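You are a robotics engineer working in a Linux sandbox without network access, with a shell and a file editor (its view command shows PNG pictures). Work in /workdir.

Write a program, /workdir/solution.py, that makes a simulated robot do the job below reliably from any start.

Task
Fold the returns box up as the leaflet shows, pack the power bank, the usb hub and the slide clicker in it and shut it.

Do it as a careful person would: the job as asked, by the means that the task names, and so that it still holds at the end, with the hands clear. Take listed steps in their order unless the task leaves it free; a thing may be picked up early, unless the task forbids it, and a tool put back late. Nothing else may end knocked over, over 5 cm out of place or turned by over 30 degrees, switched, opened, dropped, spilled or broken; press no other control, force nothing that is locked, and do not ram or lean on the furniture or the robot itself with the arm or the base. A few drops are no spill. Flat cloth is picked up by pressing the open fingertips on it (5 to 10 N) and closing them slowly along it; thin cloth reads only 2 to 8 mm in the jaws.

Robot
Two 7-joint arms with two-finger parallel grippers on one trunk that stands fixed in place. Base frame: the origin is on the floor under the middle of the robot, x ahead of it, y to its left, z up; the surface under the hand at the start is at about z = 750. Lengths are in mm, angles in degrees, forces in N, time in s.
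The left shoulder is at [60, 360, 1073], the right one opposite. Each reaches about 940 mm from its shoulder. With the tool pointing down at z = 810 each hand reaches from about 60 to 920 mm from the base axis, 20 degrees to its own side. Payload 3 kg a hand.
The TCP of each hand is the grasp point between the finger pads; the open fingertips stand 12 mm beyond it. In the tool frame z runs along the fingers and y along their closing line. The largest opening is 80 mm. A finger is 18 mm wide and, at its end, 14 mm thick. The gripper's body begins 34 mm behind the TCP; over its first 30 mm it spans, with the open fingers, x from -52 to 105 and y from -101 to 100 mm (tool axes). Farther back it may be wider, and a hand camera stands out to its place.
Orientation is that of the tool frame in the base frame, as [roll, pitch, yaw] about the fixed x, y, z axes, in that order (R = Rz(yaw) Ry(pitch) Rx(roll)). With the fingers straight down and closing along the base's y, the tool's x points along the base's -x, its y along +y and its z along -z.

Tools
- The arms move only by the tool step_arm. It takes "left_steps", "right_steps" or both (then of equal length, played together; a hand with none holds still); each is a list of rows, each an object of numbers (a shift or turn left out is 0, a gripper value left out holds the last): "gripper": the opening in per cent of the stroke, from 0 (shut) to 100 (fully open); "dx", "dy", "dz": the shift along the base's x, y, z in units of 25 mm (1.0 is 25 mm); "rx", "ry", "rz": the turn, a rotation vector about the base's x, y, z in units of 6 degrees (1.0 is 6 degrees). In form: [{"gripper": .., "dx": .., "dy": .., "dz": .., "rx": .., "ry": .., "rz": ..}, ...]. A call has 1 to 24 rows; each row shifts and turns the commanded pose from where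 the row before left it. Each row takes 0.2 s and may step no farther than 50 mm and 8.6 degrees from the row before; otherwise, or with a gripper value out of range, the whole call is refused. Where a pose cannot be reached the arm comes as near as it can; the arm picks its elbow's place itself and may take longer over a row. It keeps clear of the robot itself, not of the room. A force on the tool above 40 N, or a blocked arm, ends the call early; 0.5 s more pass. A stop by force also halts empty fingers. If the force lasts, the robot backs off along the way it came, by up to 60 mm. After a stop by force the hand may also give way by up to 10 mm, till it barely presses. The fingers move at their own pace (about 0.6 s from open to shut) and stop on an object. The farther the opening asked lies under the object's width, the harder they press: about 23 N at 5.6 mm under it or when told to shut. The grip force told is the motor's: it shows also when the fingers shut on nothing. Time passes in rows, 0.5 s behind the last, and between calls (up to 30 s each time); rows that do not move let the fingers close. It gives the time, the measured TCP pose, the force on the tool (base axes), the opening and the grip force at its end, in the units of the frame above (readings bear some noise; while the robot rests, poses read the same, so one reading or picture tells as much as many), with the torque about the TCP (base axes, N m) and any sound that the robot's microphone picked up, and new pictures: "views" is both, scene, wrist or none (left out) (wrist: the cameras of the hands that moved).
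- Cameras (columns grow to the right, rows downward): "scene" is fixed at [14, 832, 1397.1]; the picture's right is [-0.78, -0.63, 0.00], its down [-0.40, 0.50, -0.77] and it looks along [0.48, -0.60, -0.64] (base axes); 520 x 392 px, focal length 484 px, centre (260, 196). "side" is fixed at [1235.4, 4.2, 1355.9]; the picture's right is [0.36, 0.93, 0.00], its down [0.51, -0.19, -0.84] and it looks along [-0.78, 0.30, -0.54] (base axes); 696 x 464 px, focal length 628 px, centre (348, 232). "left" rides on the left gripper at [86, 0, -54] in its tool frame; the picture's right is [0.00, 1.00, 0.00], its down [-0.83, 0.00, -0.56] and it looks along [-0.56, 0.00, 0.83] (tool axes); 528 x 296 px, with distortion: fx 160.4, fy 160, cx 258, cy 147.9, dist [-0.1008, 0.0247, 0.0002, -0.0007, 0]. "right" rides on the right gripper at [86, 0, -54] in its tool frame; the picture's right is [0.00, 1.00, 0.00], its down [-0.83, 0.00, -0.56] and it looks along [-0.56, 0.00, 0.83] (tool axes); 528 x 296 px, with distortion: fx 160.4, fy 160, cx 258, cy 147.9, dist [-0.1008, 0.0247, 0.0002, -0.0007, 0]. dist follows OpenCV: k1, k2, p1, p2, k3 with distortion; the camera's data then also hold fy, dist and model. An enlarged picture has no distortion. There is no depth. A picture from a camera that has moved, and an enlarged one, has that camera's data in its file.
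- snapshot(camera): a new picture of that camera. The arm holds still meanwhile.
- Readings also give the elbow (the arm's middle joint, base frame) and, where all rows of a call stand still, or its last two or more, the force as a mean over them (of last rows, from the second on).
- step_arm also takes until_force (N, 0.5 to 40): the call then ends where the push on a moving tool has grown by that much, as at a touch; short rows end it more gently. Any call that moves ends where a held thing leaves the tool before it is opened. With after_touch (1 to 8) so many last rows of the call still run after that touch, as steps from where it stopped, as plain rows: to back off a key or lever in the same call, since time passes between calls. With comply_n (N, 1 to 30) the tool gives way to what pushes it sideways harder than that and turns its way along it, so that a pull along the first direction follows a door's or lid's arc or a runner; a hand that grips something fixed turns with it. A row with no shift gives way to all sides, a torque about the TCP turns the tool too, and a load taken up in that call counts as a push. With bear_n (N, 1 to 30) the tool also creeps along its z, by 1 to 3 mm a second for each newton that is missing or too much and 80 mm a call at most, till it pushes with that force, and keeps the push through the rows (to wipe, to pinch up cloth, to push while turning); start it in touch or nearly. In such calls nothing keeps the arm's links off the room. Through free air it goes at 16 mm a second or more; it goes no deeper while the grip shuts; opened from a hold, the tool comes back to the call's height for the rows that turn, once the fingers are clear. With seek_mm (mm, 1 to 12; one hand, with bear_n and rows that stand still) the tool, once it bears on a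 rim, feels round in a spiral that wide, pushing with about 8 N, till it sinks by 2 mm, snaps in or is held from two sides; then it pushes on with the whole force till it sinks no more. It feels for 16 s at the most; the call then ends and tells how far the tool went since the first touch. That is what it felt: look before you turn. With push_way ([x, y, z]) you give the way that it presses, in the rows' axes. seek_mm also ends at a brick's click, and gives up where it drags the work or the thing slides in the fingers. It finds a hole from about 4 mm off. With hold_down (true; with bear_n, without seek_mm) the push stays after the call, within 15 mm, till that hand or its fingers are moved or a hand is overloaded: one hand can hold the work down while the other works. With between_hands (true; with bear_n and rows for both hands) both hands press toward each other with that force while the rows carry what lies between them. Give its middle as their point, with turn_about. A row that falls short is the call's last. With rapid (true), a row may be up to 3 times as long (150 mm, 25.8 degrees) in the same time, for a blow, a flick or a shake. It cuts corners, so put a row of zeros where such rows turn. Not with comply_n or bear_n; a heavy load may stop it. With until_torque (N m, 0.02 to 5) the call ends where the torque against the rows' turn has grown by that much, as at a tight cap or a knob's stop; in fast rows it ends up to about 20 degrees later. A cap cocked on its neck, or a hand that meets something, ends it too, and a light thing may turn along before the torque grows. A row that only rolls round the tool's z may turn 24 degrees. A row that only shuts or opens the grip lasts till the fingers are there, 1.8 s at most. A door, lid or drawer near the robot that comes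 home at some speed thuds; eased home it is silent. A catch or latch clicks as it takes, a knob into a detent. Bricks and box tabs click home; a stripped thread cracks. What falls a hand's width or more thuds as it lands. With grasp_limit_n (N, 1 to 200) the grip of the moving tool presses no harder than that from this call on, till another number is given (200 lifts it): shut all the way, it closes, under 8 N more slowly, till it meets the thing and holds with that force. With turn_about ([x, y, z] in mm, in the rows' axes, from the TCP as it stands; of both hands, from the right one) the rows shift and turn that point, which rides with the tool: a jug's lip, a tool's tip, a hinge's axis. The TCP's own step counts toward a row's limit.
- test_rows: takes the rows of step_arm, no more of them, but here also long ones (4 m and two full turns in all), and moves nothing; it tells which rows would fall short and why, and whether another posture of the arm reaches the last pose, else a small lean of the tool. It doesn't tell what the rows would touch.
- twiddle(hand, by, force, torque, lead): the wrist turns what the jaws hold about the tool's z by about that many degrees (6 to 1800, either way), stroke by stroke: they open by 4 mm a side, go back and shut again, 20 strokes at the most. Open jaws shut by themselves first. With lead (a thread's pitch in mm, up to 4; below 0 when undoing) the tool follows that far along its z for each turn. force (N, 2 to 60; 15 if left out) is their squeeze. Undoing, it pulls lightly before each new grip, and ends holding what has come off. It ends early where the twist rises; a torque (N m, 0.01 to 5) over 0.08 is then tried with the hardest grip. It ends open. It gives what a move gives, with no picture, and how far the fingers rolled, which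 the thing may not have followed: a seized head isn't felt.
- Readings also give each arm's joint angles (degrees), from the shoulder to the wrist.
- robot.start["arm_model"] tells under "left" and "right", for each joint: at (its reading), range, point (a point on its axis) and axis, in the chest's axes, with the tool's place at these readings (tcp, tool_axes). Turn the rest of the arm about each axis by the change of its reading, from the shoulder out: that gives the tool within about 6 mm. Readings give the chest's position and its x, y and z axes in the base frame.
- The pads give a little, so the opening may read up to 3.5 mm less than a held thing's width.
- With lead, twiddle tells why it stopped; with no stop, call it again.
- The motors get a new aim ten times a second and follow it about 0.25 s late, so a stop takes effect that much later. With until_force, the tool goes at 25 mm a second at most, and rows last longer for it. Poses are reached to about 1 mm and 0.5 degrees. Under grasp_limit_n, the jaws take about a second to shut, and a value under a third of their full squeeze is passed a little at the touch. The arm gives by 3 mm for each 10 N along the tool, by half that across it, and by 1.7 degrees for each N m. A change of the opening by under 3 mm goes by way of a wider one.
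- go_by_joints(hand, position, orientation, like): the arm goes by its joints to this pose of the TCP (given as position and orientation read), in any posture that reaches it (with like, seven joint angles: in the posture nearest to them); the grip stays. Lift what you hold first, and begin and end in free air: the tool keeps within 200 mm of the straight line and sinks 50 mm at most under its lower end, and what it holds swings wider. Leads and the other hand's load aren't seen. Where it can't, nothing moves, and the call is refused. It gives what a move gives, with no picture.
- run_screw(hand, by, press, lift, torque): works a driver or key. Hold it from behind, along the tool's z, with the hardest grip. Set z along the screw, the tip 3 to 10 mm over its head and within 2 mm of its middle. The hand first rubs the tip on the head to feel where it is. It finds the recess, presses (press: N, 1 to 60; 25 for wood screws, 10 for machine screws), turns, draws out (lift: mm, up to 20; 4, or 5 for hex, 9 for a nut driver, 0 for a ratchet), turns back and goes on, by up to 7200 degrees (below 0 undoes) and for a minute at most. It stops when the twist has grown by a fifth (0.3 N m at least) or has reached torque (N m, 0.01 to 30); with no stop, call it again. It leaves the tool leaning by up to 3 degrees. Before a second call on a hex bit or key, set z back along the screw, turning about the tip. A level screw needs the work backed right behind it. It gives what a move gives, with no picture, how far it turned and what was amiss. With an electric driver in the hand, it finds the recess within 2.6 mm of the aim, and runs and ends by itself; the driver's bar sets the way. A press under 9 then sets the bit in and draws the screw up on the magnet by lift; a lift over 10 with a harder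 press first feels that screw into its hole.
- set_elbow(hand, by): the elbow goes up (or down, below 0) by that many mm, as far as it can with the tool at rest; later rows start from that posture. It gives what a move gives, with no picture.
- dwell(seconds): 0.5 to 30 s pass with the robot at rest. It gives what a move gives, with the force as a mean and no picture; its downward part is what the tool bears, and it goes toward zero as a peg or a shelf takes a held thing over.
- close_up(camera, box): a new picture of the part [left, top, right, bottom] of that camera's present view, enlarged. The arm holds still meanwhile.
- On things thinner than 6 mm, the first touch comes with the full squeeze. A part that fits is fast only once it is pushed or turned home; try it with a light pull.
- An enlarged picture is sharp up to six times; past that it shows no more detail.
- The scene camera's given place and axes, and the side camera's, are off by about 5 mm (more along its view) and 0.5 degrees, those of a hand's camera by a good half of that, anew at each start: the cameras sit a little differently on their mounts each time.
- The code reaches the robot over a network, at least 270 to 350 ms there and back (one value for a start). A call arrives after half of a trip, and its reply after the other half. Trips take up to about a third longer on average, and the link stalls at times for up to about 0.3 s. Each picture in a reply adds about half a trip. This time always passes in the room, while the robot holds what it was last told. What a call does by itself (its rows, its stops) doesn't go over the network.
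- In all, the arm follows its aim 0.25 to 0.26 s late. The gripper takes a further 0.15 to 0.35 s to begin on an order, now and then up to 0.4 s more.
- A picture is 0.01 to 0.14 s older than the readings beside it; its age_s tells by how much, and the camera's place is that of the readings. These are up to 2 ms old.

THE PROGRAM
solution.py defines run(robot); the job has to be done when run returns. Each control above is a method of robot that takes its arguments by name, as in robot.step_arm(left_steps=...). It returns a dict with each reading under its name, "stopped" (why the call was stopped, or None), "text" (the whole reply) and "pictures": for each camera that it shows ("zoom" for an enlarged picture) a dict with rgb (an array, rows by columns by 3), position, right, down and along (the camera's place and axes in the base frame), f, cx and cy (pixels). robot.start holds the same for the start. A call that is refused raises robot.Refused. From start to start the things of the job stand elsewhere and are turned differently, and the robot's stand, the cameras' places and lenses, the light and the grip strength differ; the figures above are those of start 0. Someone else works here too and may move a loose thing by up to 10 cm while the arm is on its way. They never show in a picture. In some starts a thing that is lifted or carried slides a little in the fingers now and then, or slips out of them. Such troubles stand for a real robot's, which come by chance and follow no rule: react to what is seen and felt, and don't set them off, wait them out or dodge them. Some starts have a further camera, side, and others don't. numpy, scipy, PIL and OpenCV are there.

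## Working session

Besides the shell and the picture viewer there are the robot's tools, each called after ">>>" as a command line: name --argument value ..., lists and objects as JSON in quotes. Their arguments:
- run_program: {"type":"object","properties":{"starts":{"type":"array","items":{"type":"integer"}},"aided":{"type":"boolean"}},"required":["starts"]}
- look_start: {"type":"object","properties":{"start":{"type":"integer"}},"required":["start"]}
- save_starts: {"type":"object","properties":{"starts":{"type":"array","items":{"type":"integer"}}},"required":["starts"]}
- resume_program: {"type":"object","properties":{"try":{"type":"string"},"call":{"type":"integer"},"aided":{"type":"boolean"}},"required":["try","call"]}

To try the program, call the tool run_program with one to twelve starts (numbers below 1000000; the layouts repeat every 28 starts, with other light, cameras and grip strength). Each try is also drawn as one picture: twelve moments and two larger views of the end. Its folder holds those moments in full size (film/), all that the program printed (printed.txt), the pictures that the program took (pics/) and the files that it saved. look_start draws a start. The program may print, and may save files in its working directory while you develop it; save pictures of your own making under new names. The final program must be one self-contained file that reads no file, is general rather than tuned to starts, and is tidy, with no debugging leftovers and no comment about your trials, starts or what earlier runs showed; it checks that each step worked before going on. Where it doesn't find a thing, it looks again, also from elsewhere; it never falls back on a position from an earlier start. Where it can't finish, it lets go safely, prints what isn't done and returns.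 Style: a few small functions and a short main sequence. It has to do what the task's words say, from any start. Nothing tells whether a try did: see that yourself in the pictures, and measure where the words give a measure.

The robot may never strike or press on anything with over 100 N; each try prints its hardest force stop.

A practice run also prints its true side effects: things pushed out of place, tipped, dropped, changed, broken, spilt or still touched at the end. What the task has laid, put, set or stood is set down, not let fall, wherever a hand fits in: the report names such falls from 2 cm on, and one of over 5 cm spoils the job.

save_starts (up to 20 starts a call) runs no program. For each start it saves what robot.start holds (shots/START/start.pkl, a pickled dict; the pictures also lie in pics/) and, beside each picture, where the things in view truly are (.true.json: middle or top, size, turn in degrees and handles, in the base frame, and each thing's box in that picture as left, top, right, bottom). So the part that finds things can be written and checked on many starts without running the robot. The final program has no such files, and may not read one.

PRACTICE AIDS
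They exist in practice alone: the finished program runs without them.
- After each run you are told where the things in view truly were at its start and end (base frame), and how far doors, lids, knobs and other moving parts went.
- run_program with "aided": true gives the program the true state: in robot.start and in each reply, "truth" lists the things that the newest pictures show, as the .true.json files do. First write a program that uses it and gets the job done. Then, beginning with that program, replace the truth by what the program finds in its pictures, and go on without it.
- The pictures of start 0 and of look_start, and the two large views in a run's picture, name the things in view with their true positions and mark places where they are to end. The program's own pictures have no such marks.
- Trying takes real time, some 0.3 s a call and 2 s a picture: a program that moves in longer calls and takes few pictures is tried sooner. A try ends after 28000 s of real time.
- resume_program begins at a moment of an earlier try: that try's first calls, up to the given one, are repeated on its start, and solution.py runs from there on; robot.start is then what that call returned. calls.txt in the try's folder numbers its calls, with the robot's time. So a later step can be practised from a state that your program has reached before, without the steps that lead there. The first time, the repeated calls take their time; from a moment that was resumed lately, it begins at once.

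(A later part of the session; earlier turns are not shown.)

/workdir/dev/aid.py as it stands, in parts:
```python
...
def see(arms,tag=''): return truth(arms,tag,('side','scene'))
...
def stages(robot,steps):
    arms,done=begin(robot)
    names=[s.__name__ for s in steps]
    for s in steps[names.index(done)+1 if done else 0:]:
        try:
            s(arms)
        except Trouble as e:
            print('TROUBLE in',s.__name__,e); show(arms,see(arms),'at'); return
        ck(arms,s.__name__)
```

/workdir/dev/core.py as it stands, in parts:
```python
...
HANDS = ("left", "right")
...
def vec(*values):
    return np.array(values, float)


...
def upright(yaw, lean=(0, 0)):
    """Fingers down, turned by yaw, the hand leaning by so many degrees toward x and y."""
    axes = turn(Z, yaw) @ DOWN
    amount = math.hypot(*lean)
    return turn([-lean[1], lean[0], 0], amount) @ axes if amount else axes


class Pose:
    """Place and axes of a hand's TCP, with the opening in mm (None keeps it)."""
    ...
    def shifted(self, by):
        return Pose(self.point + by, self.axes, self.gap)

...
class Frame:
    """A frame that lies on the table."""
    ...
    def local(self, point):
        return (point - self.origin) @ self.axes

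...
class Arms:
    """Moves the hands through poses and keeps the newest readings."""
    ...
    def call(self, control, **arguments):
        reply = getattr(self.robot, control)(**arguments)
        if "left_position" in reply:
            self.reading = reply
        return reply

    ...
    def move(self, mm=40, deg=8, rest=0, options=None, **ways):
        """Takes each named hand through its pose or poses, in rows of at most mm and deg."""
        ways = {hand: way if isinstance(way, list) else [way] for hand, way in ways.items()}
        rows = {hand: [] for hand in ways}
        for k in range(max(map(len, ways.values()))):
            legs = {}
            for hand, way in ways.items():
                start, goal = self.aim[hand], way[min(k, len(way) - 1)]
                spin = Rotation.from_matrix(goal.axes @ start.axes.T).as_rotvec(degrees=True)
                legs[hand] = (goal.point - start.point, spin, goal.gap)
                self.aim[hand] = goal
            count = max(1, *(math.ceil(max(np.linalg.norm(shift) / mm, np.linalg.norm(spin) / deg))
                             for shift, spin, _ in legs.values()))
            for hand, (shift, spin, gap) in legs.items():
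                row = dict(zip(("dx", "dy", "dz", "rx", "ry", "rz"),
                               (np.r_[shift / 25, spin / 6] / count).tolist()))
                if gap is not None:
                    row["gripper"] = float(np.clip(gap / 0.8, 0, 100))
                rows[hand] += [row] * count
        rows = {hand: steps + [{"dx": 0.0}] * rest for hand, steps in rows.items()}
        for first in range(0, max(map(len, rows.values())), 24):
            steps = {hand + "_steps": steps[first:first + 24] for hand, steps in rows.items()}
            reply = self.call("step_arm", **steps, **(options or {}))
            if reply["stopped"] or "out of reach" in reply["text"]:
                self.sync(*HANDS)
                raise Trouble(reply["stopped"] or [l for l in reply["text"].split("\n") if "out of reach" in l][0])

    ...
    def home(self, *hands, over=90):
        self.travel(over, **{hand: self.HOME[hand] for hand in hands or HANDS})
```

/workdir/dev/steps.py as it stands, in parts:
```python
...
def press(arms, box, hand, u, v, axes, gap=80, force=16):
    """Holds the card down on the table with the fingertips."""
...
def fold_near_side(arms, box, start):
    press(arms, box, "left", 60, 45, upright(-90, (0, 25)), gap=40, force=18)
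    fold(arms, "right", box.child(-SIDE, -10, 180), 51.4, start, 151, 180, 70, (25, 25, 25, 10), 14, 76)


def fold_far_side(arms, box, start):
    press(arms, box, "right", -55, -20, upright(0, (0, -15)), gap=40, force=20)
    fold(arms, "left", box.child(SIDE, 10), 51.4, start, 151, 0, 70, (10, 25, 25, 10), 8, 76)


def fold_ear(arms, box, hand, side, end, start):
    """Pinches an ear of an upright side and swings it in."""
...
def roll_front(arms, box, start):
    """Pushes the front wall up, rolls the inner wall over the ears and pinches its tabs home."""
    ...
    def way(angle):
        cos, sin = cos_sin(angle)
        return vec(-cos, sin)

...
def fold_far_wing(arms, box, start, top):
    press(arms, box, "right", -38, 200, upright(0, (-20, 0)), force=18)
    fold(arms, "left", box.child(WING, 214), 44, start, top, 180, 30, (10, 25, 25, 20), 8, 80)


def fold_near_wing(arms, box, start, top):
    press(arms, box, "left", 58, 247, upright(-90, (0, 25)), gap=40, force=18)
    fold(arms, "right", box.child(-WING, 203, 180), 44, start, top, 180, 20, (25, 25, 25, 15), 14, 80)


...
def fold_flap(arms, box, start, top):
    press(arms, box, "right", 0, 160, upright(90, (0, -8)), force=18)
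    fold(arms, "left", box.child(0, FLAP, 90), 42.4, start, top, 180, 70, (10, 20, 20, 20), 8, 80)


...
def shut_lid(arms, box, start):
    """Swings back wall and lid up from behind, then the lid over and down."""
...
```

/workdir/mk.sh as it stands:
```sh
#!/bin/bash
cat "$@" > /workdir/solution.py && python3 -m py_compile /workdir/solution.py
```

>>> run_program --starts '[11,9,7]' --aided true

```text
start 11: the program ran to its end; ended at 23 s after 14 calls; force stops 0; side effects: power bank is still touched; picture: runs/043_start11/film.png
truly, at the start (base frame, mm): returns box middle [575.0, 242.0, 751.0], turned 15.0 degrees; power bank middle [444.0, -135.0, 760.0], turned 85.0 degrees; returns box inside top [575.0, 244.0, 753.0], turned 15.0 degrees; usb hub middle [739.0, -1.0, 759.0], turned -53.0 degrees; slide clicker middle [638.0, -137.0, 760.0], turned 76.0 degrees; returns box left side middle [453.0, 209.0, 751.0], turned to 0.0 degrees (shut 90.0, open 0.0); returns box left back ear middle [426.0, 307.0, 751.0], turned to 0.0 degrees (shut 90.0, open 0.0); returns box back wall middle [548.0, 341.0, 751.0], turned to -0.0 degrees (shut 90.0, open 0.0); returns box left front ear middle [480.0, 110.0, 751.0], turned to -0.0 degrees (shut 90.0, open 0.0); returns box front wall middle [602.0, 144.0, 751.0], turned to -0.0 degrees (shut 90.0, open 0.0); returns box left lid wing middle [409.0, 407.0, 751.0], turned to 0.0 degrees (shut 90.0, open 0.0); returns box wall top middle [610.0, 116.0, 751.0], turned to -0.0 degrees (shut 90.0, open 0.0); returns box lid middle [522.0, 434.0, 751.0], turned to 0.0 degrees (shut 90.0, open 0.0); returns box inner wall middle [617.0, 88.0, 751.0], turned to -0.0 degrees (shut 90.0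, open 0.0); returns box right side middle [698.0, 276.0, 751.0], turned to 0.0 degrees (shut 90.0, open 0.0); returns box right back ear middle [671.0, 374.0, 751.0], turned to 0.0 degrees (shut 90.0, open 0.0)
truly, at the end (base frame, mm): returns box middle [575.0, 242.0, 751.0], turned 15.0 degrees; power bank middle [427.0, -330.0, 760.0], turned 180.0 degrees; returns box inside top [575.0, 244.0, 753.0], turned 15.0 degrees; usb hub middle [739.0, -1.0, 759.0], turned -53.0 degrees; slide clicker middle [638.0, -137.0, 760.0], turned 76.0 degrees; returns box left lid wing middle [409.0, 407.0, 751.0], turned to 0.0 degrees (shut 90.0, open 0.0); returns box lid flap middle [498.0, 524.0, 751.0], turned to 0.0 degrees (shut 90.0, open 0.0); returns box lid middle [522.0, 434.0, 751.0], turned to 0.0 degrees (shut 90.0, open 0.0); returns box left back ear middle [426.0, 307.0, 751.0], turned to 0.0 degrees (shut 90.0, open 0.0); returns box back wall middle [548.0, 341.0, 751.0], turned to -0.0 degrees (shut 90.0, open 0.0); returns box right lid wing middle [634.0, 468.0, 751.0], turned to 0.0 degrees (shut 90.0, open 0.0); returns box right back ear middle [671.0, 374.0, 751.0], turned to 0.0 degrees (shut 90.0, open 0.0); returns box left side middle [453.0, 209.0, 751.0], turned to 0.0 degrees (shut 90.0, open 0.0); returns box right side middle [698.0, 276.0, 751.0], turned to 0.0 degrees (shut 90.0, open 0.0); returns box left front ear middle [480.0, 110.0, 751.0], turned to -0.0 degrees (shut 90.0, open 0.0)
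truly, parts that move: returns box left side turns from 90 (shut) to 0 (open) degrees: 0 at the start, 0 to 0 on the way, 0 at the end; returns box left back ear turns from 90 (shut) to 0 (open) degrees: 0 at the start, 0 to 0 on the way, 0 at the end; returns box back wall turns from 90 (shut) to 0 (open) degrees: -0 at the start, -0 to -0 on the way, -0 at the end; returns box left front ear turns from 90 (shut) to 0 (open) degrees: -0 at the start, -0 to -0 on the way, -0 at the end; returns box front wall turns from 90 (shut) to 0 (open) degrees: -0 at the start, -0 to -0 on the way, -0 at the end; returns box left lid wing turns from 90 (shut) to 0 (open) degrees: 0 at the start, 0 to 0 on the way, 0 at the end; returns box wall top turns from 90 (shut) to 0 (open) degrees: -0 at the start, -0 to -0 on the way, -0 at the end; returns box lid turns from 90 (shut) to 0 (open) degrees: 0 at the start, 0 to 0 on the way, 0 at the end
     [575, 242, 751] 15.0 0
TROUBLE in parked stopped in row 7 (right hand): the force on the tool changed by as much as was asked; the commanded pose now lies on the row's line, as far along as the tool got
     [575, 242, 751] 15.0 0
at 21.9 l p[-87.5 269.4 249.7] e[0. 0. 0.] f[-0.1  0.  -0.6] o80.0 g0.1 | r p[-290.7 -513.8   21.5] e[0. 0. 0.] f[0.1 0.1 0.5] o43.6 g28.7

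start 9: the program ran to its end; ended at 449 s after 150 calls; force stops 0; side effects: returns box inner is still touched; returns box left back ear is still touched; picture: runs/043_start9/film.png
truly, at the start (base frame, mm): returns box middle [448.0, 176.0, 751.0], turned 24.0 degrees; power bank middle [367.0, -133.0, 760.0], turned 86.0 degrees; returns box inside top [447.0, 177.0, 753.0], turned 24.0 degrees; usb hub middle [468.0, -219.0, 759.0], turned -77.0 degrees; slide clicker middle [584.0, -98.0, 760.0], turned -168.0 degrees; returns box right side middle [564.0, 228.0, 751.0], turned to 0.0 degrees (shut 90.0, open 0.0); returns box right back ear middle [521.0, 321.0, 751.0], turned to 0.0 degrees (shut 90.0, open 0.0); returns box back wall middle [406.0, 269.0, 751.0], turned to -0.0 degrees (shut 90.0, open 0.0); returns box right front ear middle [606.0, 135.0, 751.0], turned to -0.0 degrees (shut 90.0, open 0.0); returns box front wall middle [490.0, 83.0, 751.0], turned to -0.0 degrees (shut 90.0, open 0.0); returns box right lid wing middle [470.0, 408.0, 751.0], turned to 0.0 degrees (shut 90.0, open 0.0); returns box inner wall middle [514.0, 31.0, 751.0], turned to -0.0 degrees (shut 90.0, open 0.0); returns box wall top middle [502.0, 56.0, 751.0], turned to -0.0 degrees (shut 90.0, open 0.0); returns box lid middle [365.0, 357.0, 751.0], turned to -0.0 degrees (shut 90.0, open 0.0); returns box left side middle [332.0, 123.0, 751.0], turned to 0.0 degrees (shut 90.0, open 0.0); returns box left front ear middle [375.0, 30.0, 751.0], turned to -0.0 degrees (shut 90.0, open 0.0)
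truly, at the end (base frame, mm): returns box middle [395.0, 19.0, 751.0], turned 2.0 degrees; power bank middle [379.0, -330.0, 760.0], turned 180.0 degrees; returns box inside top [395.0, 21.0, 753.0], turned 2.0 degrees; usb hub middle [470.0, -328.0, 759.0], turned -90.0 degrees; slide clicker middle [562.0, -329.0, 760.0], turned -180.0 degrees; returns box inner wall middle [399.0, -141.0, 751.0], turned to 0.3 degrees (shut 90.0, open 0.0); returns box left back ear middle [319.0, 80.0, 777.0], turned to 109.5 degrees (shut 90.0, open 0.0); returns box wall top middle [398.0, -112.0, 751.0], turned to -0.3 degrees (shut 90.0, open 0.0); returns box front wall middle [397.0, -83.0, 751.0], turned to -0.0 degrees (shut 90.0, open 0.0); returns box left side middle [293.0, 16.0, 777.0], turned to 90.5 degrees (shut 90.0, open 0.0); returns box back wall middle [392.0, 121.0, 751.0], turned to 0.0 degrees (shut 90.0, open 0.0); returns box right front ear middle [469.0, -52.0, 777.0], turned to 90.7 degrees (shut 90.0, open 0.0); returns box left front ear middle [325.0, -56.0, 777.0], turned to 89.7 degrees (shut 90.0, open 0.0); returns box right back ear middle [466.0, 94.0, 777.0], turned to 90.1 degrees (shut 90.0, open 0.0); returns box lid middle [389.0, 218.0, 752.0], turned to -0.0 degrees (shut 90.0, open 0.0); returns box left lid wing middle [273.0, 218.0, 752.0], turned to 0.2 degrees (shut 90.0, open 0.0)
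truly, parts that move: returns box right side turns from 90 (shut) to 0 (open) degrees: 0 at the start, 0 to 149.5 on the way, 89.9 at the end; returns box right back ear turns from 90 (shut) to 0 (open) degrees: 0 at the start, -40.1 to 150.6 on the way, 90.1 at the end; returns box back wall turns from 90 (shut) to 0 (open) degrees: -0 at the start, -1.2 to 1.1 on the way, 0 at the end; returns box right front ear turns from 90 (shut) to 0 (open) degrees: -0 at the start, -40.1 to 151.7 on the way, 90.7 at the end; returns box front wall turns from 90 (shut) to 0 (open) degrees: -0 at the start, -1.4 to 0.6 on the way, -0 at the end; returns box right lid wing turns from 90 (shut) to 0 (open) degrees: 0 at the start, -0.1 to 38 on the way, 16.8 at the end; returns box inner wall turns from 90 (shut) to 0 (open) degrees: -0 at the start, -0 to 0.8 on the way, 0.3 at the end; returns box wall top turns from 90 (shut) to 0 (open) degrees: -0 at the start, -0.3 to 0.6 on the way, -0.3 at the end
     [448, 176, 751] 24.0 0
CK parked 38
     [448, 176, 751] 24.0 0
     [391, 31, 752] 2.0 0
     [385, 22, 752] 0.0 0
CK slid 59
     [385, 22, 752] 0.0 0
CK paged 73
    Nside=1 Fwing=17 Fside=18 [395, 19, 752] 1.0 0
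top 165 217.4 r p[-24.5   2.6  29.3] e[0.3 2.6 6.3] f[ 0.2  1.5 13.6] o69.9 g0.1
    Nbear=-32 Nfear=-30 Nside=92 [397, 18, 751] 1.0 0
top 163 281.2 l p[-19.9   1.3  30.8] e[4.4 1.3 6.5] f[ 8.2  0.8 17.8] o69.8 g0.0
CK sides 108
    Fbear=-21 Ffear=-21 [396, 19, 752] 1.0 0
    Nfear=90 Ffear=91 [395, 18, 752] 1.0 0
TROUBLE in ears left hand out of reach, approached as far as the arm can: row 19 (row 19: the arm would meet the other arm; short by 4.0 mm and 5.0 degrees)
    Nbear=110 Nside=90 Fbear=90 [395, 19, 751] 2.0 0
at 447.7 l p[-53.9  56.9  40.3] e[0. 0. 0.] f[0.4 2.4 5.9] o2.4 g41.7 | r p[  -0. -161.   15.] e[0. 0. 0.] f[-2.3 -1.1 15.5] o79.4 g0.1

start 7: the program ran to its end; ended at 274 s after 108 calls; force stops 1, the hardest at 40 N; side effects: returns box is still touched; picture: runs/043_start7/film.png
truly, at the start (base frame, mm): returns box middle [705.0, 333.0, 751.0], turned -4.0 degrees; power bank middle [700.0, 49.0, 760.0], turned 137.0 degrees; returns box inside top [705.0, 335.0, 753.0], turned -4.0 degrees; usb hub middle [683.0, -108.0, 759.0], turned 33.0 degrees; slide clicker middle [798.0, -98.0, 760.0], turned 151.0 degrees; returns box left back ear middle [586.0, 444.0, 751.0], turned to 0.0 degrees (shut 90.0, open 0.0); returns box left side middle [578.0, 343.0, 751.0], turned to 0.0 degrees (shut 90.0, open 0.0); returns box left lid wing middle [604.0, 544.0, 751.0], turned to 0.0 degrees (shut 90.0, open 0.0); returns box back wall middle [713.0, 435.0, 751.0], turned to -0.0 degrees (shut 90.0, open 0.0); returns box left front ear middle [570.0, 241.0, 751.0], turned to -0.0 degrees (shut 90.0, open 0.0); returns box lid middle [720.0, 532.0, 751.0], turned to 0.0 degrees (shut 90.0, open 0.0); returns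 box front wall middle [697.0, 231.0, 751.0], turned to -0.0 degrees (shut 90.0, open 0.0); returns box lid flap middle [727.0, 624.0, 751.0], turned to 0.0 degrees (shut 90.0, open 0.0); returns box wall top middle [695.0, 202.0, 751.0], turned to -0.0 degrees (shut 90.0, open 0.0); returns box inner wall middle [692.0, 174.0, 751.0], turned to -0.0 degrees (shut 90.0, open 0.0); returns box right back ear middle [839.0, 425.0, 751.0], turned to 0.0 degrees (shut 90.0, open 0.0)
truly, at the end (base frame, mm): returns box middle [607.0, 20.0, 751.0], turned 1.0 degrees; power bank middle [631.0, -328.0, 760.0], turned -180.0 degrees; returns box inside top [607.0, 22.0, 753.0], turned 1.0 degrees; usb hub middle [540.0, -332.0, 759.0], turned 90.0 degrees; slide clicker middle [720.0, -329.0, 760.0], turned -180.0 degrees; returns box left side middle [506.0, 18.0, 777.0], turned to 92.3 degrees (shut 90.0, open 0.0); returns box left back ear middle [489.0, 115.0, 778.0], turned to -32.2 degrees (shut 90.0, open 0.0); returns box right side middle [733.0, 23.0, 759.0], turned to 16.9 degrees (shut 90.0, open 0.0); returns box back wall middle [605.0, 123.0, 751.0], turned to 0.0 degrees (shut 90.0, open 0.0); returns box left front ear middle [493.0, -80.0, 778.0], turned to -31.5 degrees (shut 90.0, open 0.0); returns box front wall middle [609.0, -82.0, 751.0], turned to 0.0 degrees (shut 90.0, open 0.0); returns box right back ear middle [731.0, 124.0, 759.0], turned to 0.0 degrees (shut 90.0, open 0.0); returns box wall top middle [609.0, -111.0, 752.0], turned to -0.0 degrees (shut 90.0, open 0.0); returns box right front ear middle [735.0, -80.0, 759.0], turned to 0.0 degrees (shut 90.0, open 0.0); returns box inner wall middle [610.0, -139.0, 752.0], turned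 to 0.0 degrees (shut 90.0, open 0.0); returns box lid middle [603.0, 220.0, 752.0], turned to -0.0 degrees (shut 90.0, open 0.0)
truly, parts that move: returns box left back ear turns from 90 (shut) to 0 (open) degrees: 0 at the start, -58.2 to 0.1 on the way, -32.2 at the end; returns box left side turns from 90 (shut) to 0 (open) degrees: 0 at the start, 0 to 154.5 on the way, 92.3 at the end; returns box left lid wing turns from 90 (shut) to 0 (open) degrees: 0 at the start, 0 to 0.2 on the way, 0.2 at the end; returns box back wall turns from 90 (shut) to 0 (open) degrees: -0 at the start, -0.8 to 1 on the way, 0 at the end; returns box left front ear turns from 90 (shut) to 0 (open) degrees: -0 at the start, -57 to -0 on the way, -31.5 at the end; returns box lid turns from 90 (shut) to 0 (open) degrees: 0 at the start, -0.1 to 1.1 on the way, -0 at the end; returns box front wall turns from 90 (shut) to 0 (open) degrees: -0 at the start, -0 to 0.1 on the way, 0 at the end; returns box lid flap turns from 90 (shut) to 0 (open) degrees: 0 at the start, 0 to 0.1 on the way, 0.1 at the end
     [705, 333, 751] -4.0 0
CK parked 35
     [705, 333, 751] -4.0 0
slide stopped in row 23 (right hand): the force on the tool passed its limit at 40 N (the readings are from after the stop); the commanded pose is now the measured one
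     [630, 89, 752] -2.0 0
     [603, 28, 752] 0.0 0
     [598, 22, 752] 0.0 0
CK slid 66
     [598, 22, 752] 0.0 0
CK paged 80
    Fwing=16 Fside=17 [605, 20, 752] 1.0 0
top 163 248.1 r p[-23.4  -0.7  28.7] e[ 0.9 -0.7  4.5] f[2.7 1.  8.1] o70.3 g0.0
    Nbear=-32 Nfear=-32 Nside=92 [607, 20, 751] 1.0 0
TROUBLE in sides left hand out of reach, approached as far as the arm can: row 17 (row 17: the arm is stretched; short by 14.0 mm and 2.0 degrees)
     [607, 20, 751] 1.0 0
at 273.2 l p[161.2  19.4 107.9] e[0. 0. 0.] f[ 0.2 -0.  -0.4] o69.7 g0.0 | r p[-56.1  10.4  21.1] e[0. 0. 0.] f[-5.1 -2.9 19. ] o39.8 g0.1
```

```bash
cd /workdir; python3 - <<'EOF'
s=open('dev/core.py').read()
s=s.replace('''            if reply["stopped"] or "out of reach" in reply["text"]:
                self.sync(*HANDS)
''','''            if "as much as was asked" in (reply["stopped"] or ""):
                self.sync(*ways)
                return True
            if reply["stopped"] or "out of reach" in reply["text"]:
                self.sync(*HANDS)
''')
open('dev/core.py','w').write(s)
s=open('dev/steps.py').read()
s=s.replace("0, 70, (10, 25, 25, 10), 8, 76)","0, 70, (10, 10, 10, 10), 8, 76)").replace("180, 30, (10, 25, 25, 20), 8, 80)","180, 30, (10, 10, 15, 20), 8, 80)")
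open('dev/steps.py','w').write(s)
s=open('dev/aid.py').read()
s=s.replace("show(arms,see(arms),'at'); return","show(arms,see(arms),'at'); print([arms.reading[h+k] for h in HANDS for k in('_joint angles','_elbow')]); return")
open('dev/aid.py','w').write(s)
EOF
cat > dev/dry.py <<'EOF'

np.set_printoptions(precision=1, suppress=True, linewidth=200)
def show(*a): pass
def truth(*a): pass
def ang(n): return 90
class Dry(Arms):
    """records the waypoints instead of moving"""
    def __init__(s,real):
        s.aim={h:real.pose(h) for h in HANDS}; s.way=[dict(s.aim)]; s.real=real; s.n=0
    def move(s,mm=40,deg=8,rest=0,options=None,**ways):
        ways={h:w if isinstance(w,list) else [w] for h,w in ways.items()}
        for k in range(max(map(len,ways.values()))):
            for h,w in ways.items(): s.aim[h]=w[min(k,len(w)-1)]
            s.way.append(dict(s.aim))
    def sync(s,*h): pass
    def wait(s,t): pass
    def pose(s,h): return s.aim[h]
    def force(s,h): s.n+=1; return vec(0,0,100*s.n)
    def gap(s,h): return 3
    def test(s,F):
        W=list(s.way)
        def cost(i):
            c=0
            for h in HANDS:
                a,b,d=(W[j][h] for j in(i-1,i,i+1)); 
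                ab=Rotation.from_matrix(b.axes@a.axes.T).as_rotvec(degrees=True); bd=Rotation.from_matrix(d.axes@b.axes.T).as_rotvec(degrees=True)
                if np.linalg.norm(ab+bd)>170: return 1e9
                p=np.r_[b.point-a.point,2.5*ab]; q=np.r_[d.point-b.point,2.5*bd]; t=np.clip(p@(p+q)/max(1e-9,(p+q)@(p+q)),0,1)
                c=max(c,np.linalg.norm(p-t*(p+q)))
            return c
        while len(W)>25: W.pop(min(range(1,len(W)-1),key=cost))
        rows={h+'_steps':[dict(zip(("dx","dy","dz","rx","ry","rz"),np.r_[(b[h].point-a[h].point)/25,Rotation.from_matrix(b[h].axes@a[h].axes.T).as_rotvec(degrees=True)/6].tolist())) for a,b in zip(W,W[1:])] for h in HANDS}
        try: t=s.real.robot.test_rows(**rows)['text']
        except Exception as e: return 'REFUSED '+str(e)[:80]
        import re
        if 'short' not in t: return None
        m=re.search(r'rows? (\d+)',t)
        k=int(m.group(1)) if m else 0
        return t[:170].replace('\n',' ')+f" @L{F.local(W[k]['left'].point).round()} R{F.local(W[k]['right'].point).round()}"
def ears(end,side):
    def f(a,b):
        if end<0: press(a,b,'left',0,215,upright(-90))
        else: press(a,b,'right',0,-160,upright(90))
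        fold_ear(a,b,'right' if end<0 else 'left',side,end,-26)
    return f
JOBS=dict(page=lift_far_panels,near=lambda a,b:fold_near_side(a,b,0),far=lambda a,b:fold_far_side(a,b,17),eFf=ears(-1,1),eNf=ears(-1,-1),eFb=ears(1,1),eNb=ears(1,-1),
  front=raise_front,roll=lambda a,b:roll_front(a,b,36),fwing=lambda a,b:fold_far_wing(a,b,17,166),nwing=lambda a,b:fold_near_wing(a,b,0,166),lflap=lift_flap,flap=lambda a,b:fold_flap(a,b,17,172),lid=raise_lid,shut=lambda a,b:shut_lid(a,b,17))
def run(robot):
    real=Arms(robot); real.home()
    for x,y in PLACES:
        F=Frame(x,y,0.5)
        for n,j in JOBS.items():
            d=Dry(real); j(d,F); r=d.test(F)
            if r: print(x,y,n,r)
EOF
echo "PLACES=[(395,20),(500,55),(607,95)]" > dev/pl.py
./mk.sh dev/core.py dev/steps.py dev/dry.py dev/pl.py
```

```text
(no output)
```

>>> run_program --starts '[11]' --aided true

```text
start 11: the program ran to its end; ended at 69 s after 47 calls; force stops 0; side effects: none; picture: runs/044_start11/film.png
truly, at the start (base frame, mm): returns box middle [575.0, 242.0, 751.0], turned 15.0 degrees; power bank middle [444.0, -135.0, 760.0], turned 85.0 degrees; returns box inside top [575.0, 244.0, 753.0], turned 15.0 degrees; usb hub middle [739.0, -1.0, 759.0], turned -53.0 degrees; slide clicker middle [638.0, -137.0, 760.0], turned 76.0 degrees; returns box left side middle [453.0, 209.0, 751.0], turned to 0.0 degrees (shut 90.0, open 0.0); returns box left back ear middle [426.0, 307.0, 751.0], turned to 0.0 degrees (shut 90.0, open 0.0); returns box back wall middle [548.0, 341.0, 751.0], turned to -0.0 degrees (shut 90.0, open 0.0); returns box left front ear middle [480.0, 110.0, 751.0], turned to -0.0 degrees (shut 90.0, open 0.0); returns box front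 wall middle [602.0, 144.0, 751.0], turned to -0.0 degrees (shut 90.0, open 0.0); returns box left lid wing middle [409.0, 407.0, 751.0], turned to 0.0 degrees (shut 90.0, open 0.0); returns box wall top middle [610.0, 116.0, 751.0], turned to -0.0 degrees (shut 90.0, open 0.0); returns box lid middle [522.0, 434.0, 751.0], turned to 0.0 degrees (shut 90.0, open 0.0); returns box inner wall middle [617.0, 88.0, 751.0], turned to -0.0 degrees (shut 90.0, open 0.0); returns box right side middle [698.0, 276.0, 751.0], turned to 0.0 degrees (shut 90.0, open 0.0); returns box right back ear middle [671.0, 374.0, 751.0], turned to 0.0 degrees (shut 90.0, open 0.0)
truly, at the end (base frame, mm): returns box middle [575.0, 242.0, 751.0], turned 15.0 degrees; power bank middle [444.0, -135.0, 760.0], turned 85.0 degrees; returns box inside top [575.0, 244.0, 753.0], turned 15.0 degrees; usb hub middle [739.0, -1.0, 759.0], turned -53.0 degrees; slide clicker middle [638.0, -137.0, 760.0], turned 76.0 degrees; returns box left lid wing middle [409.0, 407.0, 751.0], turned to 0.0 degrees (shut 90.0, open 0.0); returns box lid flap middle [498.0, 524.0, 751.0], turned to 0.0 degrees (shut 90.0, open 0.0); returns box lid middle [522.0, 434.0, 751.0], turned to 0.0 degrees (shut 90.0, open 0.0); returns box left back ear middle [426.0, 307.0, 751.0], turned to 0.0 degrees (shut 90.0, open 0.0); returns box back wall middle [548.0, 341.0, 751.0], turned to -0.0 degrees (shut 90.0, open 0.0); returns box right lid wing middle [634.0, 468.0, 751.0], turned to 0.0 degrees (shut 90.0, open 0.0); returns box right back ear middle [671.0, 374.0, 751.0], turned to 0.0 degrees (shut 90.0, open 0.0); returns box left side middle [453.0, 209.0, 751.0], turned to 0.0 degrees (shut 90.0, open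 0.0); returns box right side middle [698.0, 276.0, 751.0], turned to 0.0 degrees (shut 90.0, open 0.0)
truly, parts that move: returns box left side turns from 90 (shut) to 0 (open) degrees: 0 at the start, 0 to 0 on the way, 0 at the end; returns box left back ear turns from 90 (shut) to 0 (open) degrees: 0 at the start, 0 to 0 on the way, 0 at the end; returns box back wall turns from 90 (shut) to 0 (open) degrees: -0 at the start, -0 to -0 on the way, -0 at the end; returns box left front ear turns from 90 (shut) to 0 (open) degrees: -0 at the start, -0 to -0 on the way, -0 at the end; returns box front wall turns from 90 (shut) to 0 (open) degrees: -0 at the start, -0 to -0 on the way, -0 at the end; returns box left lid wing turns from 90 (shut) to 0 (open) degrees: 0 at the start, 0 to 0 on the way, 0 at the end; returns box wall top turns from 90 (shut) to 0 (open) degrees: -0 at the start, -0 to -0 on the way, -0 at the end; returns box lid turns from 90 (shut) to 0 (open) degrees: 0 at the start, 0 to 0 on the way, 0 at the end
17.796971548589344
395 20 roll right hand would fall short: row 19, 20, 21, 22, 23, 24 (row 19: the arm would meet the other arm; short by 4.0 mm and 8.0 degrees; another posture of the arm reaches the @L[  0. 144.  12.] R[  0. -58.  49.]
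395 20 lflap right hand would fall short: row 11, 12, 13, 14, 15, 16, 17 (row 11: the arm would meet the other arm; short by 10.0 mm and 7.0 degrees; another posture of the arm reache @L[ 25. 288.  12.] R[-97. 223.  61.]
17.796971548589344
500 55 roll right hand would fall short: row 19, 20, 21, 22, 23, 24 (row 19: the arm would meet the other arm; short by 3.0 mm and 5.0 degrees; another posture of the arm reaches the @L[  0. 144.  12.] R[  0. -58.  49.]
500 55 lflap right hand would fall short: row 11, 12, 13, 14, 15, 16, 17 (row 11: the arm would meet the other arm; short by 9.0 mm and 7.0 degrees; another posture of the arm reaches @L[ 25. 288.  12.] R[-97. 223.  61.]
607 95 far left hand would fall short: row 14 (row 14: the arm would meet the other arm; short by 7.0 mm and 0.0 degrees; another posture of the arm reaches the last pose) @L[100.  10.  47.] R[-55.  10.  18.]
17.796971548589344
607 95 roll right hand would fall short: row 20, 21, 23 (row 20: the arm would meet the other arm; short by 11.0 mm and 1.0 degrees; another posture of the arm reaches the last pose) @L[ -0. 144.  12.] R[ -0. -60.  39.]
607 95 lflap right hand would fall short: row 9, 10, 11, 12, 13, 14, 15, 16, 17, 18 (row 9: the arm would meet the other arm; short by 4.0 mm and 3.0 degrees; another posture of the a @L[ 25. 288.  12.] R[-97. 215.  53.]
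607 95 flap right hand would fall short: row 3, 4, 5, 6, 7, 8, 9, 10, 11, 12, 13, 14, 15, 16, 17, 18, 19, 20, 21, 22, 23, 24 (row 3: the arm is stretched; short by 40.0 mm and 0.0 de @L[-92. 359. 176.] R[ -0. 167.  11.]
```

```bash
cd /workdir; cat > dev/orc.py <<'EOF'

import re
def rows(W):
    return [dict(zip(("dx","dy","dz","rx","ry","rz"),np.r_[(b.point-a.point)/25,Rotation.from_matrix(b.axes@a.axes.T).as_rotvec(degrees=True)/6].tolist())) for a,b in zip(W,W[1:])]
def run(robot):
    a=Arms(robot); a.home()
    def meet(yr,yl,dx=0,dz=0,x=520):
        R=Pose((x,-100,800),upright(yr)); ds=np.arange(310,80,-10)
        L=[Pose((x+dx,-100+d,800+dz),upright(yl)) for d in ds]
        t=robot.test_rows(left_steps=rows([a.pose('left'),L[0].shifted(100*Y)]+L),right_steps=rows([a.pose('right')]+[R]*24))['text']
        m=re.search(r'\(row (\d+): the arm ([a-z ]+); short by ([\d.]+)',t)
        return f"{ds[max(0,int(m.group(1))-2)]+float(m.group(3)):.0f}{'' if 'meet' in m.group(2) else '?'}" if m else '<90'
    for dx,dz in((0,0),(80,0),(-80,0),(150,0),(0,70)):
        print('dx,dz',dx,dz)
        for yr in(0,45,90,180): print(' R',yr,[meet(yr,yl,dx,dz) for yl in(0,-45,-90,-135,-180,-200)])
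EOF
./mk.sh dev/core.py dev/orc.py
```

```text
(no output)
```

>>> run_program --starts '[11]'

```text
start 11: the program ran to its end; ended at 49 s after 122 calls; force stops 0; side effects: none; picture: runs/045_start11/film.png
truly, at the start (base frame, mm): returns box middle [575.0, 242.0, 751.0], turned 15.0 degrees; power bank middle [444.0, -135.0, 760.0], turned 85.0 degrees; returns box inside top [575.0, 244.0, 753.0], turned 15.0 degrees; usb hub middle [739.0, -1.0, 759.0], turned -53.0 degrees; slide clicker middle [638.0, -137.0, 760.0], turned 76.0 degrees; returns box left side middle [453.0, 209.0, 751.0], turned to 0.0 degrees (shut 90.0, open 0.0); returns box left back ear middle [426.0, 307.0, 751.0], turned to 0.0 degrees (shut 90.0, open 0.0); returns box back wall middle [548.0, 341.0, 751.0], turned to -0.0 degrees (shut 90.0, open 0.0); returns box left front ear middle [480.0, 110.0, 751.0], turned to -0.0 degrees (shut 90.0, open 0.0); returns box front wall middle [602.0, 144.0, 751.0], turned to -0.0 degrees (shut 90.0, open 0.0); returns box left lid wing middle [409.0, 407.0, 751.0], turned to 0.0 degrees (shut 90.0, open 0.0); returns box wall top middle [610.0, 116.0, 751.0], turned to -0.0 degrees (shut 90.0, open 0.0); returns box lid middle [522.0, 434.0, 751.0], turned to 0.0 degrees (shut 90.0, open 0.0); returns box inner wall middle [617.0, 88.0, 751.0], turned to -0.0 degrees (shut 90.0, open 0.0); returns box right side middle [698.0, 276.0, 751.0], turned to 0.0 degrees (shut 90.0, open 0.0); returns box right back ear middle [671.0, 374.0, 751.0], turned to 0.0 degrees (shut 90.0, open 0.0)
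truly, at the end (base frame, mm): returns box middle [575.0, 242.0, 751.0], turned 15.0 degrees; power bank middle [444.0, -135.0, 760.0], turned 85.0 degrees; returns box inside top [575.0, 244.0, 753.0], turned 15.0 degrees; usb hub middle [739.0, -1.0, 759.0], turned -53.0 degrees; slide clicker middle [638.0, -137.0, 760.0], turned 76.0 degrees; returns box left lid wing middle [409.0, 407.0, 751.0], turned to 0.0 degrees (shut 90.0, open 0.0); returns box lid flap middle [498.0, 524.0, 751.0], turned to 0.0 degrees (shut 90.0, open 0.0); returns box lid middle [522.0, 434.0, 751.0], turned to 0.0 degrees (shut 90.0, open 0.0); returns box left back ear middle [426.0, 307.0, 751.0], turned to 0.0 degrees (shut 90.0, open 0.0); returns box back wall middle [548.0, 341.0, 751.0], turned to -0.0 degrees (shut 90.0, open 0.0); returns box right lid wing middle [634.0, 468.0, 751.0], turned to 0.0 degrees (shut 90.0, open 0.0); returns box right back ear middle [671.0, 374.0, 751.0], turned to 0.0 degrees (shut 90.0, open 0.0); returns box left side middle [453.0, 209.0, 751.0], turned to 0.0 degrees (shut 90.0, open 0.0); returns box right side middle [698.0, 276.0, 751.0], turned to 0.0 degrees (shut 90.0, open 0.0)
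truly, parts that move: returns box left side turns from 90 (shut) to 0 (open) degrees: 0 at the start, 0 to 0 on the way, 0 at the end; returns box left back ear turns from 90 (shut) to 0 (open) degrees: 0 at the start, 0 to 0 on the way, 0 at the end; returns box back wall turns from 90 (shut) to 0 (open) degrees: -0 at the start, -0 to -0 on the way, -0 at the end; returns box left front ear turns from 90 (shut) to 0 (open) degrees: -0 at the start, -0 to -0 on the way, -0 at the end; returns box front wall turns from 90 (shut) to 0 (open) degrees: -0 at the start, -0 to -0 on the way, -0 at the end; returns box left lid wing turns from 90 (shut) to 0 (open) degrees: 0 at the start, 0 to 0 on the way, 0 at the end; returns box wall top turns from 90 (shut) to 0 (open) degrees: -0 at the start, -0 to -0 on the way, -0 at the end; returns box lid turns from 90 (shut) to 0 (open) degrees: 0 at the start, 0 to 0 on the way, 0 at the end
dx,dz 0 0
 R 0 ['100', '99', '100', '100', '<90', '<90']
 R 45 ['<90', '99', '100', '99', '<90', '<90']
 R 90 ['<90', '<90', '99', '<90', '<90', '<90']
 R 180 ['<90', '<90', '<90', '<90', '<90', '<90']
dx,dz 80 0
 R 0 ['<90', '<90', '<90', '<90', '<90', '<90']
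 R 45 ['<90', '<90', '<90', '<90', '<90', '<90']
 R 90 ['<90', '<90', '<90', '<90', '<90', '<90']
 R 180 ['<90', '<90', '<90', '<90', '<90', '<90']
dx,dz -80 0
 R 0 ['110', '111', '111', '110', '108', '110']
 R 45 ['110', '111', '111', '110', '109', '110']
 R 90 ['111', '111', '111', '110', '109', '110']
 R 180 ['111', '112', '112', '111', '111', '112']
dx,dz 150 0
 R 0 ['<90', '<90', '<90', '<90', '<90', '<90']
 R 45 ['<90', '<90', '<90', '<90', '<90', '<90']
 R 90 ['<90', '<90', '<90', '<90', '<90', '<90']
 R 180 ['<90', '<90', '<90', '<90', '<90', '<90']
dx,dz 0 70
 R 0 ['151', '118', '100', '110', '142', '141']
 R 45 ['151', '118', '100', '109', '142', '141']
 R 90 ['151', '118', '99', '109', '142', '139']
 R 180 ['150', '118', '<90', '108', '141', '139']
```

```bash
cd /workdir
python3 - <<'EOF'
s=open('dev/dry.py').read()
jobs=s[s.index('def ears'):s.index('def run')]
open('dev/air.py','w').write('''
np.set_printoptions(precision=0, suppress=True, linewidth=200)
TABLE=790.
def show(*a): pass
def truth(*a): pass
def ang(n): return 90
class Air(Arms):
    n=0
    def move(s,mm=40,deg=8,rest=0,options=None,**ways):
        ways={h:(w[len(w)%2==0::2] if len(w)>6 and len(ways)==1 else w) if isinstance(w,list) else w for h,w in ways.items()}
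        Arms.move(s,40,8,0,None,**ways)
    def wait(s,t): pass
    def force(s,h): s.n+=1; return vec(0,0,100*s.n)
    def gap(s,h): return 3
'''+jobs+'''
def run(robot):
    a=Air(robot); a.home()
    x=[t for t in robot.start['truth'] if t['name']=='returns box'][0]['centre'][0]
    F=Frame(*PLACES[int(x>600)],1)
    for n in ORDER:
        try: JOBS[n](a,F)
        except Trouble as e:
            print(n,str(e)[-75:],[(F.local(a.pose(h).point),np.array(a.reading[h+'_joint angles']),np.array(a.reading[h+'_elbow'])) for h in HANDS])
            for c in robot.start['pictures']:
                if c in('scene','side'): a.call('snapshot',camera=c)
        if n not in('eFf','eFb'):
            for h in HANDS:
                try: a.home(h)
                except Trouble as e: print('home',n,str(e)[-75:])
''')
EOF
echo "PLACES=[(395,20),(607,60)]; ORDER='far eFf eNf eFb eNb front roll fwing nwing lflap flap lid shut'.split()" > dev/pl.py
./mk.sh dev/core.py dev/steps.py dev/air.py dev/pl.py
```

```text
(no output)
```

>>> run_program --starts '[9,7]' --aided true

```text
start 9: the program ran to its end; ended at 291 s after 142 calls; force stops 0; side effects: none; picture: runs/046_start9/film.png
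truly, at the start (base frame, mm): returns box middle [448.0, 176.0, 751.0], turned 24.0 degrees; power bank middle [367.0, -133.0, 760.0], turned 86.0 degrees; returns box inside top [447.0, 177.0, 753.0], turned 24.0 degrees; usb hub middle [468.0, -219.0, 759.0], turned -77.0 degrees; slide clicker middle [584.0, -98.0, 760.0], turned -168.0 degrees; returns box right side middle [564.0, 228.0, 751.0], turned to 0.0 degrees (shut 90.0, open 0.0); returns box right back ear middle [521.0, 321.0, 751.0], turned to 0.0 degrees (shut 90.0, open 0.0); returns box back wall middle [406.0, 269.0, 751.0], turned to -0.0 degrees (shut 90.0, open 0.0); returns box right front ear middle [606.0, 135.0, 751.0], turned to -0.0 degrees (shut 90.0, open 0.0); returns box front wall middle [490.0, 83.0, 751.0], turned to -0.0 degrees (shut 90.0, open 0.0); returns box right lid wing middle [470.0, 408.0, 751.0], turned to 0.0 degrees (shut 90.0, open 0.0); returns box inner wall middle [514.0, 31.0, 751.0], turned to -0.0 degrees (shut 90.0, open 0.0); returns box wall top middle [502.0, 56.0, 751.0], turned to -0.0 degrees (shut 90.0, open 0.0); returns box lid middle [365.0, 357.0, 751.0], turned to -0.0 degrees (shut 90.0, open 0.0); returns box left side middle [332.0, 123.0, 751.0], turned to 0.0 degrees (shut 90.0, open 0.0); returns box left front ear middle [375.0, 30.0, 751.0], turned to -0.0 degrees (shut 90.0, open 0.0)
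truly, at the end (base frame, mm): returns box middle [448.0, 176.0, 751.0], turned 24.0 degrees; power bank middle [367.0, -133.0, 760.0], turned 86.0 degrees; returns box inside top [447.0, 177.0, 753.0], turned 24.0 degrees; usb hub middle [468.0, -219.0, 759.0], turned -77.0 degrees; slide clicker middle [584.0, -98.0, 760.0], turned -168.0 degrees; returns box back wall middle [406.0, 269.0, 751.0], turned to -0.0 degrees (shut 90.0, open 0.0); returns box lid middle [365.0, 357.0, 751.0], turned to -0.0 degrees (shut 90.0, open 0.0); returns box left back ear middle [290.0, 216.0, 751.0], turned to 0.0 degrees (shut 90.0, open 0.0); returns box right back ear middle [521.0, 321.0, 751.0], turned to 0.0 degrees (shut 90.0, open 0.0); returns box right lid wing middle [470.0, 408.0, 751.0], turned to 0.0 degrees (shut 90.0, open 0.0); returns box left lid wing middle [258.0, 312.0, 751.0], turned to 0.0 degrees (shut 90.0, open 0.0); returns box left side middle [332.0, 123.0, 751.0], turned to 0.0 degrees (shut 90.0, open 0.0); returns box lid flap middle [327.0, 441.0, 751.0], turned to 0.0 degrees (shut 90.0, open 0.0); returns box right side middle [564.0, 228.0, 751.0], turned to 0.0 degrees (shut 90.0, open 0.0); returns box left front ear middle [375.0, 30.0, 751.0], turned to -0.0 degrees (shut 90.0, open 0.0); returns box front wall middle [490.0, 83.0, 751.0], turned to -0.0 degrees (shut 90.0, open 0.0)
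truly, parts that move: returns box right side turns from 90 (shut) to 0 (open) degrees: 0 at the start, 0 to 0 on the way, 0 at the end; returns box right back ear turns from 90 (shut) to 0 (open) degrees: 0 at the start, 0 to 0 on the way, 0 at the end; returns box back wall turns from 90 (shut) to 0 (open) degrees: -0 at the start, -0 to -0 on the way, -0 at the end; returns box right front ear turns from 90 (shut) to 0 (open) degrees: -0 at the start, -0 to -0 on the way, -0 at the end; returns box front wall turns from 90 (shut) to 0 (open) degrees: -0 at the start, -0 to -0 on the way, -0 at the end; returns box right lid wing turns from 90 (shut) to 0 (open) degrees: 0 at the start, 0 to 0 on the way, 0 at the end; returns box inner wall turns from 90 (shut) to 0 (open) degrees: -0 at the start, -0 to -0 on the way, -0 at the end; returns box wall top turns from 90 (shut) to 0 (open) degrees: -0 at the start, -0 to -0 on the way, -0 at the end
17.796971548589344
nwing row 17: the arm would meet the other arm; short by 25.0 mm and 3.0 degrees) [(array([ 57., 243.,  14.]), array([  -3.,   13.,   15.,  151.,   63.,   24., -137.]), array([ 210.,  347., 1364.])), (array([-152.,  181.,  106.]), array([ 68.,  20.,   8., 122., -41.,  39., 105.]), array([ 120., -184., 1345.]))]
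lflap  (row 5: the arm would meet the other arm; short by 7.0 mm and 4.0 degrees) [(array([ 27., 290.,  12.]), array([  20.,    9.,  -10.,  157.,   63.,   22., -139.]), array([ 189.,  327., 1374.])), (array([-96., 218.,  55.]), array([ 81.,  34., -13., 105.,  10.,  43., -29.]), array([ 117., -120., 1286.]))]
home lflap (row 1: the arm would meet the other arm; short by 11.0 mm and 0.0 degrees)
home lflap (row 1: the arm would meet the other arm; short by 23.0 mm and 0.0 degrees)
flap  (row 1: the arm would meet the other arm; short by 6.0 mm and 0.0 degrees) [(array([ 27., 290.,  30.]), array([  20.,    5.,  -11.,  159.,   56.,   22., -133.]), array([ 166.,  338., 1382.])), (array([-96., 217.,  72.]), array([ 81.,  33., -13., 106.,  10.,  44., -29.]), array([ 114., -125., 1297.]))]
home flap (row 1: the arm would meet the other arm; short by 36.0 mm and 0.0 degrees)
home flap (row 1: the arm would meet the other arm; short by 29.0 mm and 0.0 degrees)
lid (row 1: the arm would meet the other arm; short by 31.0 mm and 0.0 degrees) [(array([ 27., 290.,  30.]), array([  20.,    5.,  -11.,  159.,   56.,   22., -133.]), array([ 166.,  338., 1382.])), (array([-96., 218.,  73.]), array([ 81.,  32., -13., 106.,  10.,  44., -29.]), array([ 118., -129., 1296.]))]
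home lid (row 1: the arm would meet the other arm; short by 37.0 mm and 0.0 degrees)
home lid (row 1: the arm would meet the other arm; short by 29.0 mm and 0.0 degrees)
shut (row 1: the arm would meet the other arm; short by 31.0 mm and 0.0 degrees) [(array([ 27., 290.,  30.]), array([  20.,    5.,  -11.,  159.,   56.,   22., -133.]), array([ 166.,  338., 1382.])), (array([-96., 218.,  73.]), array([ 81.,  32., -13., 106.,  10.,  44., -29.]), array([ 118., -129., 1296.]))]
home shut (row 1: the arm would meet the other arm; short by 37.0 mm and 0.0 degrees)
home shut (row 1: the arm would meet the other arm; short by 29.0 mm and 0.0 degrees)

start 7: the program ran to its end; ended at 388 s after 171 calls; force stops 0; side effects: none; picture: runs/046_start7/film.png
truly, at the start (base frame, mm): returns box middle [705.0, 333.0, 751.0], turned -4.0 degrees; power bank middle [700.0, 49.0, 760.0], turned 137.0 degrees; returns box inside top [705.0, 335.0, 753.0], turned -4.0 degrees; usb hub middle [683.0, -108.0, 759.0], turned 33.0 degrees; slide clicker middle [798.0, -98.0, 760.0], turned 151.0 degrees; returns box left back ear middle [586.0, 444.0, 751.0], turned to 0.0 degrees (shut 90.0, open 0.0); returns box left side middle [578.0, 343.0, 751.0], turned to 0.0 degrees (shut 90.0, open 0.0); returns box left lid wing middle [604.0, 544.0, 751.0], turned to 0.0 degrees (shut 90.0, open 0.0); returns box back wall middle [713.0, 435.0, 751.0], turned to -0.0 degrees (shut 90.0, open 0.0); returns box left front ear middle [570.0, 241.0, 751.0], turned to -0.0 degrees (shut 90.0, open 0.0); returns box lid middle [720.0, 532.0, 751.0], turned to 0.0 degrees (shut 90.0, open 0.0); returns box front wall middle [697.0, 231.0, 751.0], turned to -0.0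 degrees (shut 90.0, open 0.0); returns box lid flap middle [727.0, 624.0, 751.0], turned to 0.0 degrees (shut 90.0, open 0.0); returns box wall top middle [695.0, 202.0, 751.0], turned to -0.0 degrees (shut 90.0, open 0.0); returns box inner wall middle [692.0, 174.0, 751.0], turned to -0.0 degrees (shut 90.0, open 0.0); returns box right back ear middle [839.0, 425.0, 751.0], turned to 0.0 degrees (shut 90.0, open 0.0)
truly, at the end (base frame, mm): returns box middle [705.0, 333.0, 751.0], turned -4.0 degrees; power bank middle [700.0, 49.0, 760.0], turned 137.0 degrees; returns box inside top [705.0, 335.0, 753.0], turned -4.0 degrees; usb hub middle [683.0, -108.0, 759.0], turned 33.0 degrees; slide clicker middle [798.0, -98.0, 760.0], turned 151.0 degrees; returns box left back ear middle [586.0, 444.0, 751.0], turned to 0.0 degrees (shut 90.0, open 0.0); returns box left lid wing middle [604.0, 544.0, 751.0], turned to 0.0 degrees (shut 90.0, open 0.0); returns box left side middle [578.0, 343.0, 751.0], turned to 0.0 degrees (shut 90.0, open 0.0); returns box left front ear middle [570.0, 241.0, 751.0], turned to -0.0 degrees (shut 90.0, open 0.0); returns box back wall middle [713.0, 435.0, 751.0], turned to -0.0 degrees (shut 90.0, open 0.0); returns box lid middle [720.0, 532.0, 751.0], turned to 0.0 degrees (shut 90.0, open 0.0); returns box lid flap middle [727.0, 624.0, 751.0], turned to 0.0 degrees (shut 90.0, open 0.0); returns box front wall middle [697.0, 231.0, 751.0], turned to -0.0 degrees (shut 90.0, open 0.0)
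truly, parts that move: returns box left back ear turns from 90 (shut) to 0 (open) degrees: 0 at the start, 0 to 0 on the way, 0 at the end; returns box left side turns from 90 (shut) to 0 (open) degrees: 0 at the start, 0 to 0 on the way, 0 at the end; returns box left lid wing turns from 90 (shut) to 0 (open) degrees: 0 at the start, 0 to 0 on the way, 0 at the end; returns box back wall turns from 90 (shut) to 0 (open) degrees: -0 at the start, -0 to -0 on the way, -0 at the end; returns box left front ear turns from 90 (shut) to 0 (open) degrees: -0 at the start, -0 to -0 on the way, -0 at the end; returns box lid turns from 90 (shut) to 0 (open) degrees: 0 at the start, 0 to 0 on the way, 0 at the end; returns box front wall turns from 90 (shut) to 0 (open) degrees: -0 at the start, -0 to -0 on the way, -0 at the end; returns box lid flap turns from 90 (shut) to 0 (open) degrees: 0 at the start, 0 to 0 on the way, 0 at the end
17.796971548589344
lflap  (row 6: the arm would meet the other arm; short by 8.0 mm and 6.0 degrees) [(array([ 26., 288.,  13.]), array([-72.,  75.,  71., 117., -69.,  55., -55.]), array([ 230.,  632., 1127.])), (array([-95., 219.,  58.]), array([ 42.,  70.,  31.,  44., -33.,  78., -26.]), array([ 268., -115., 1116.]))]
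```

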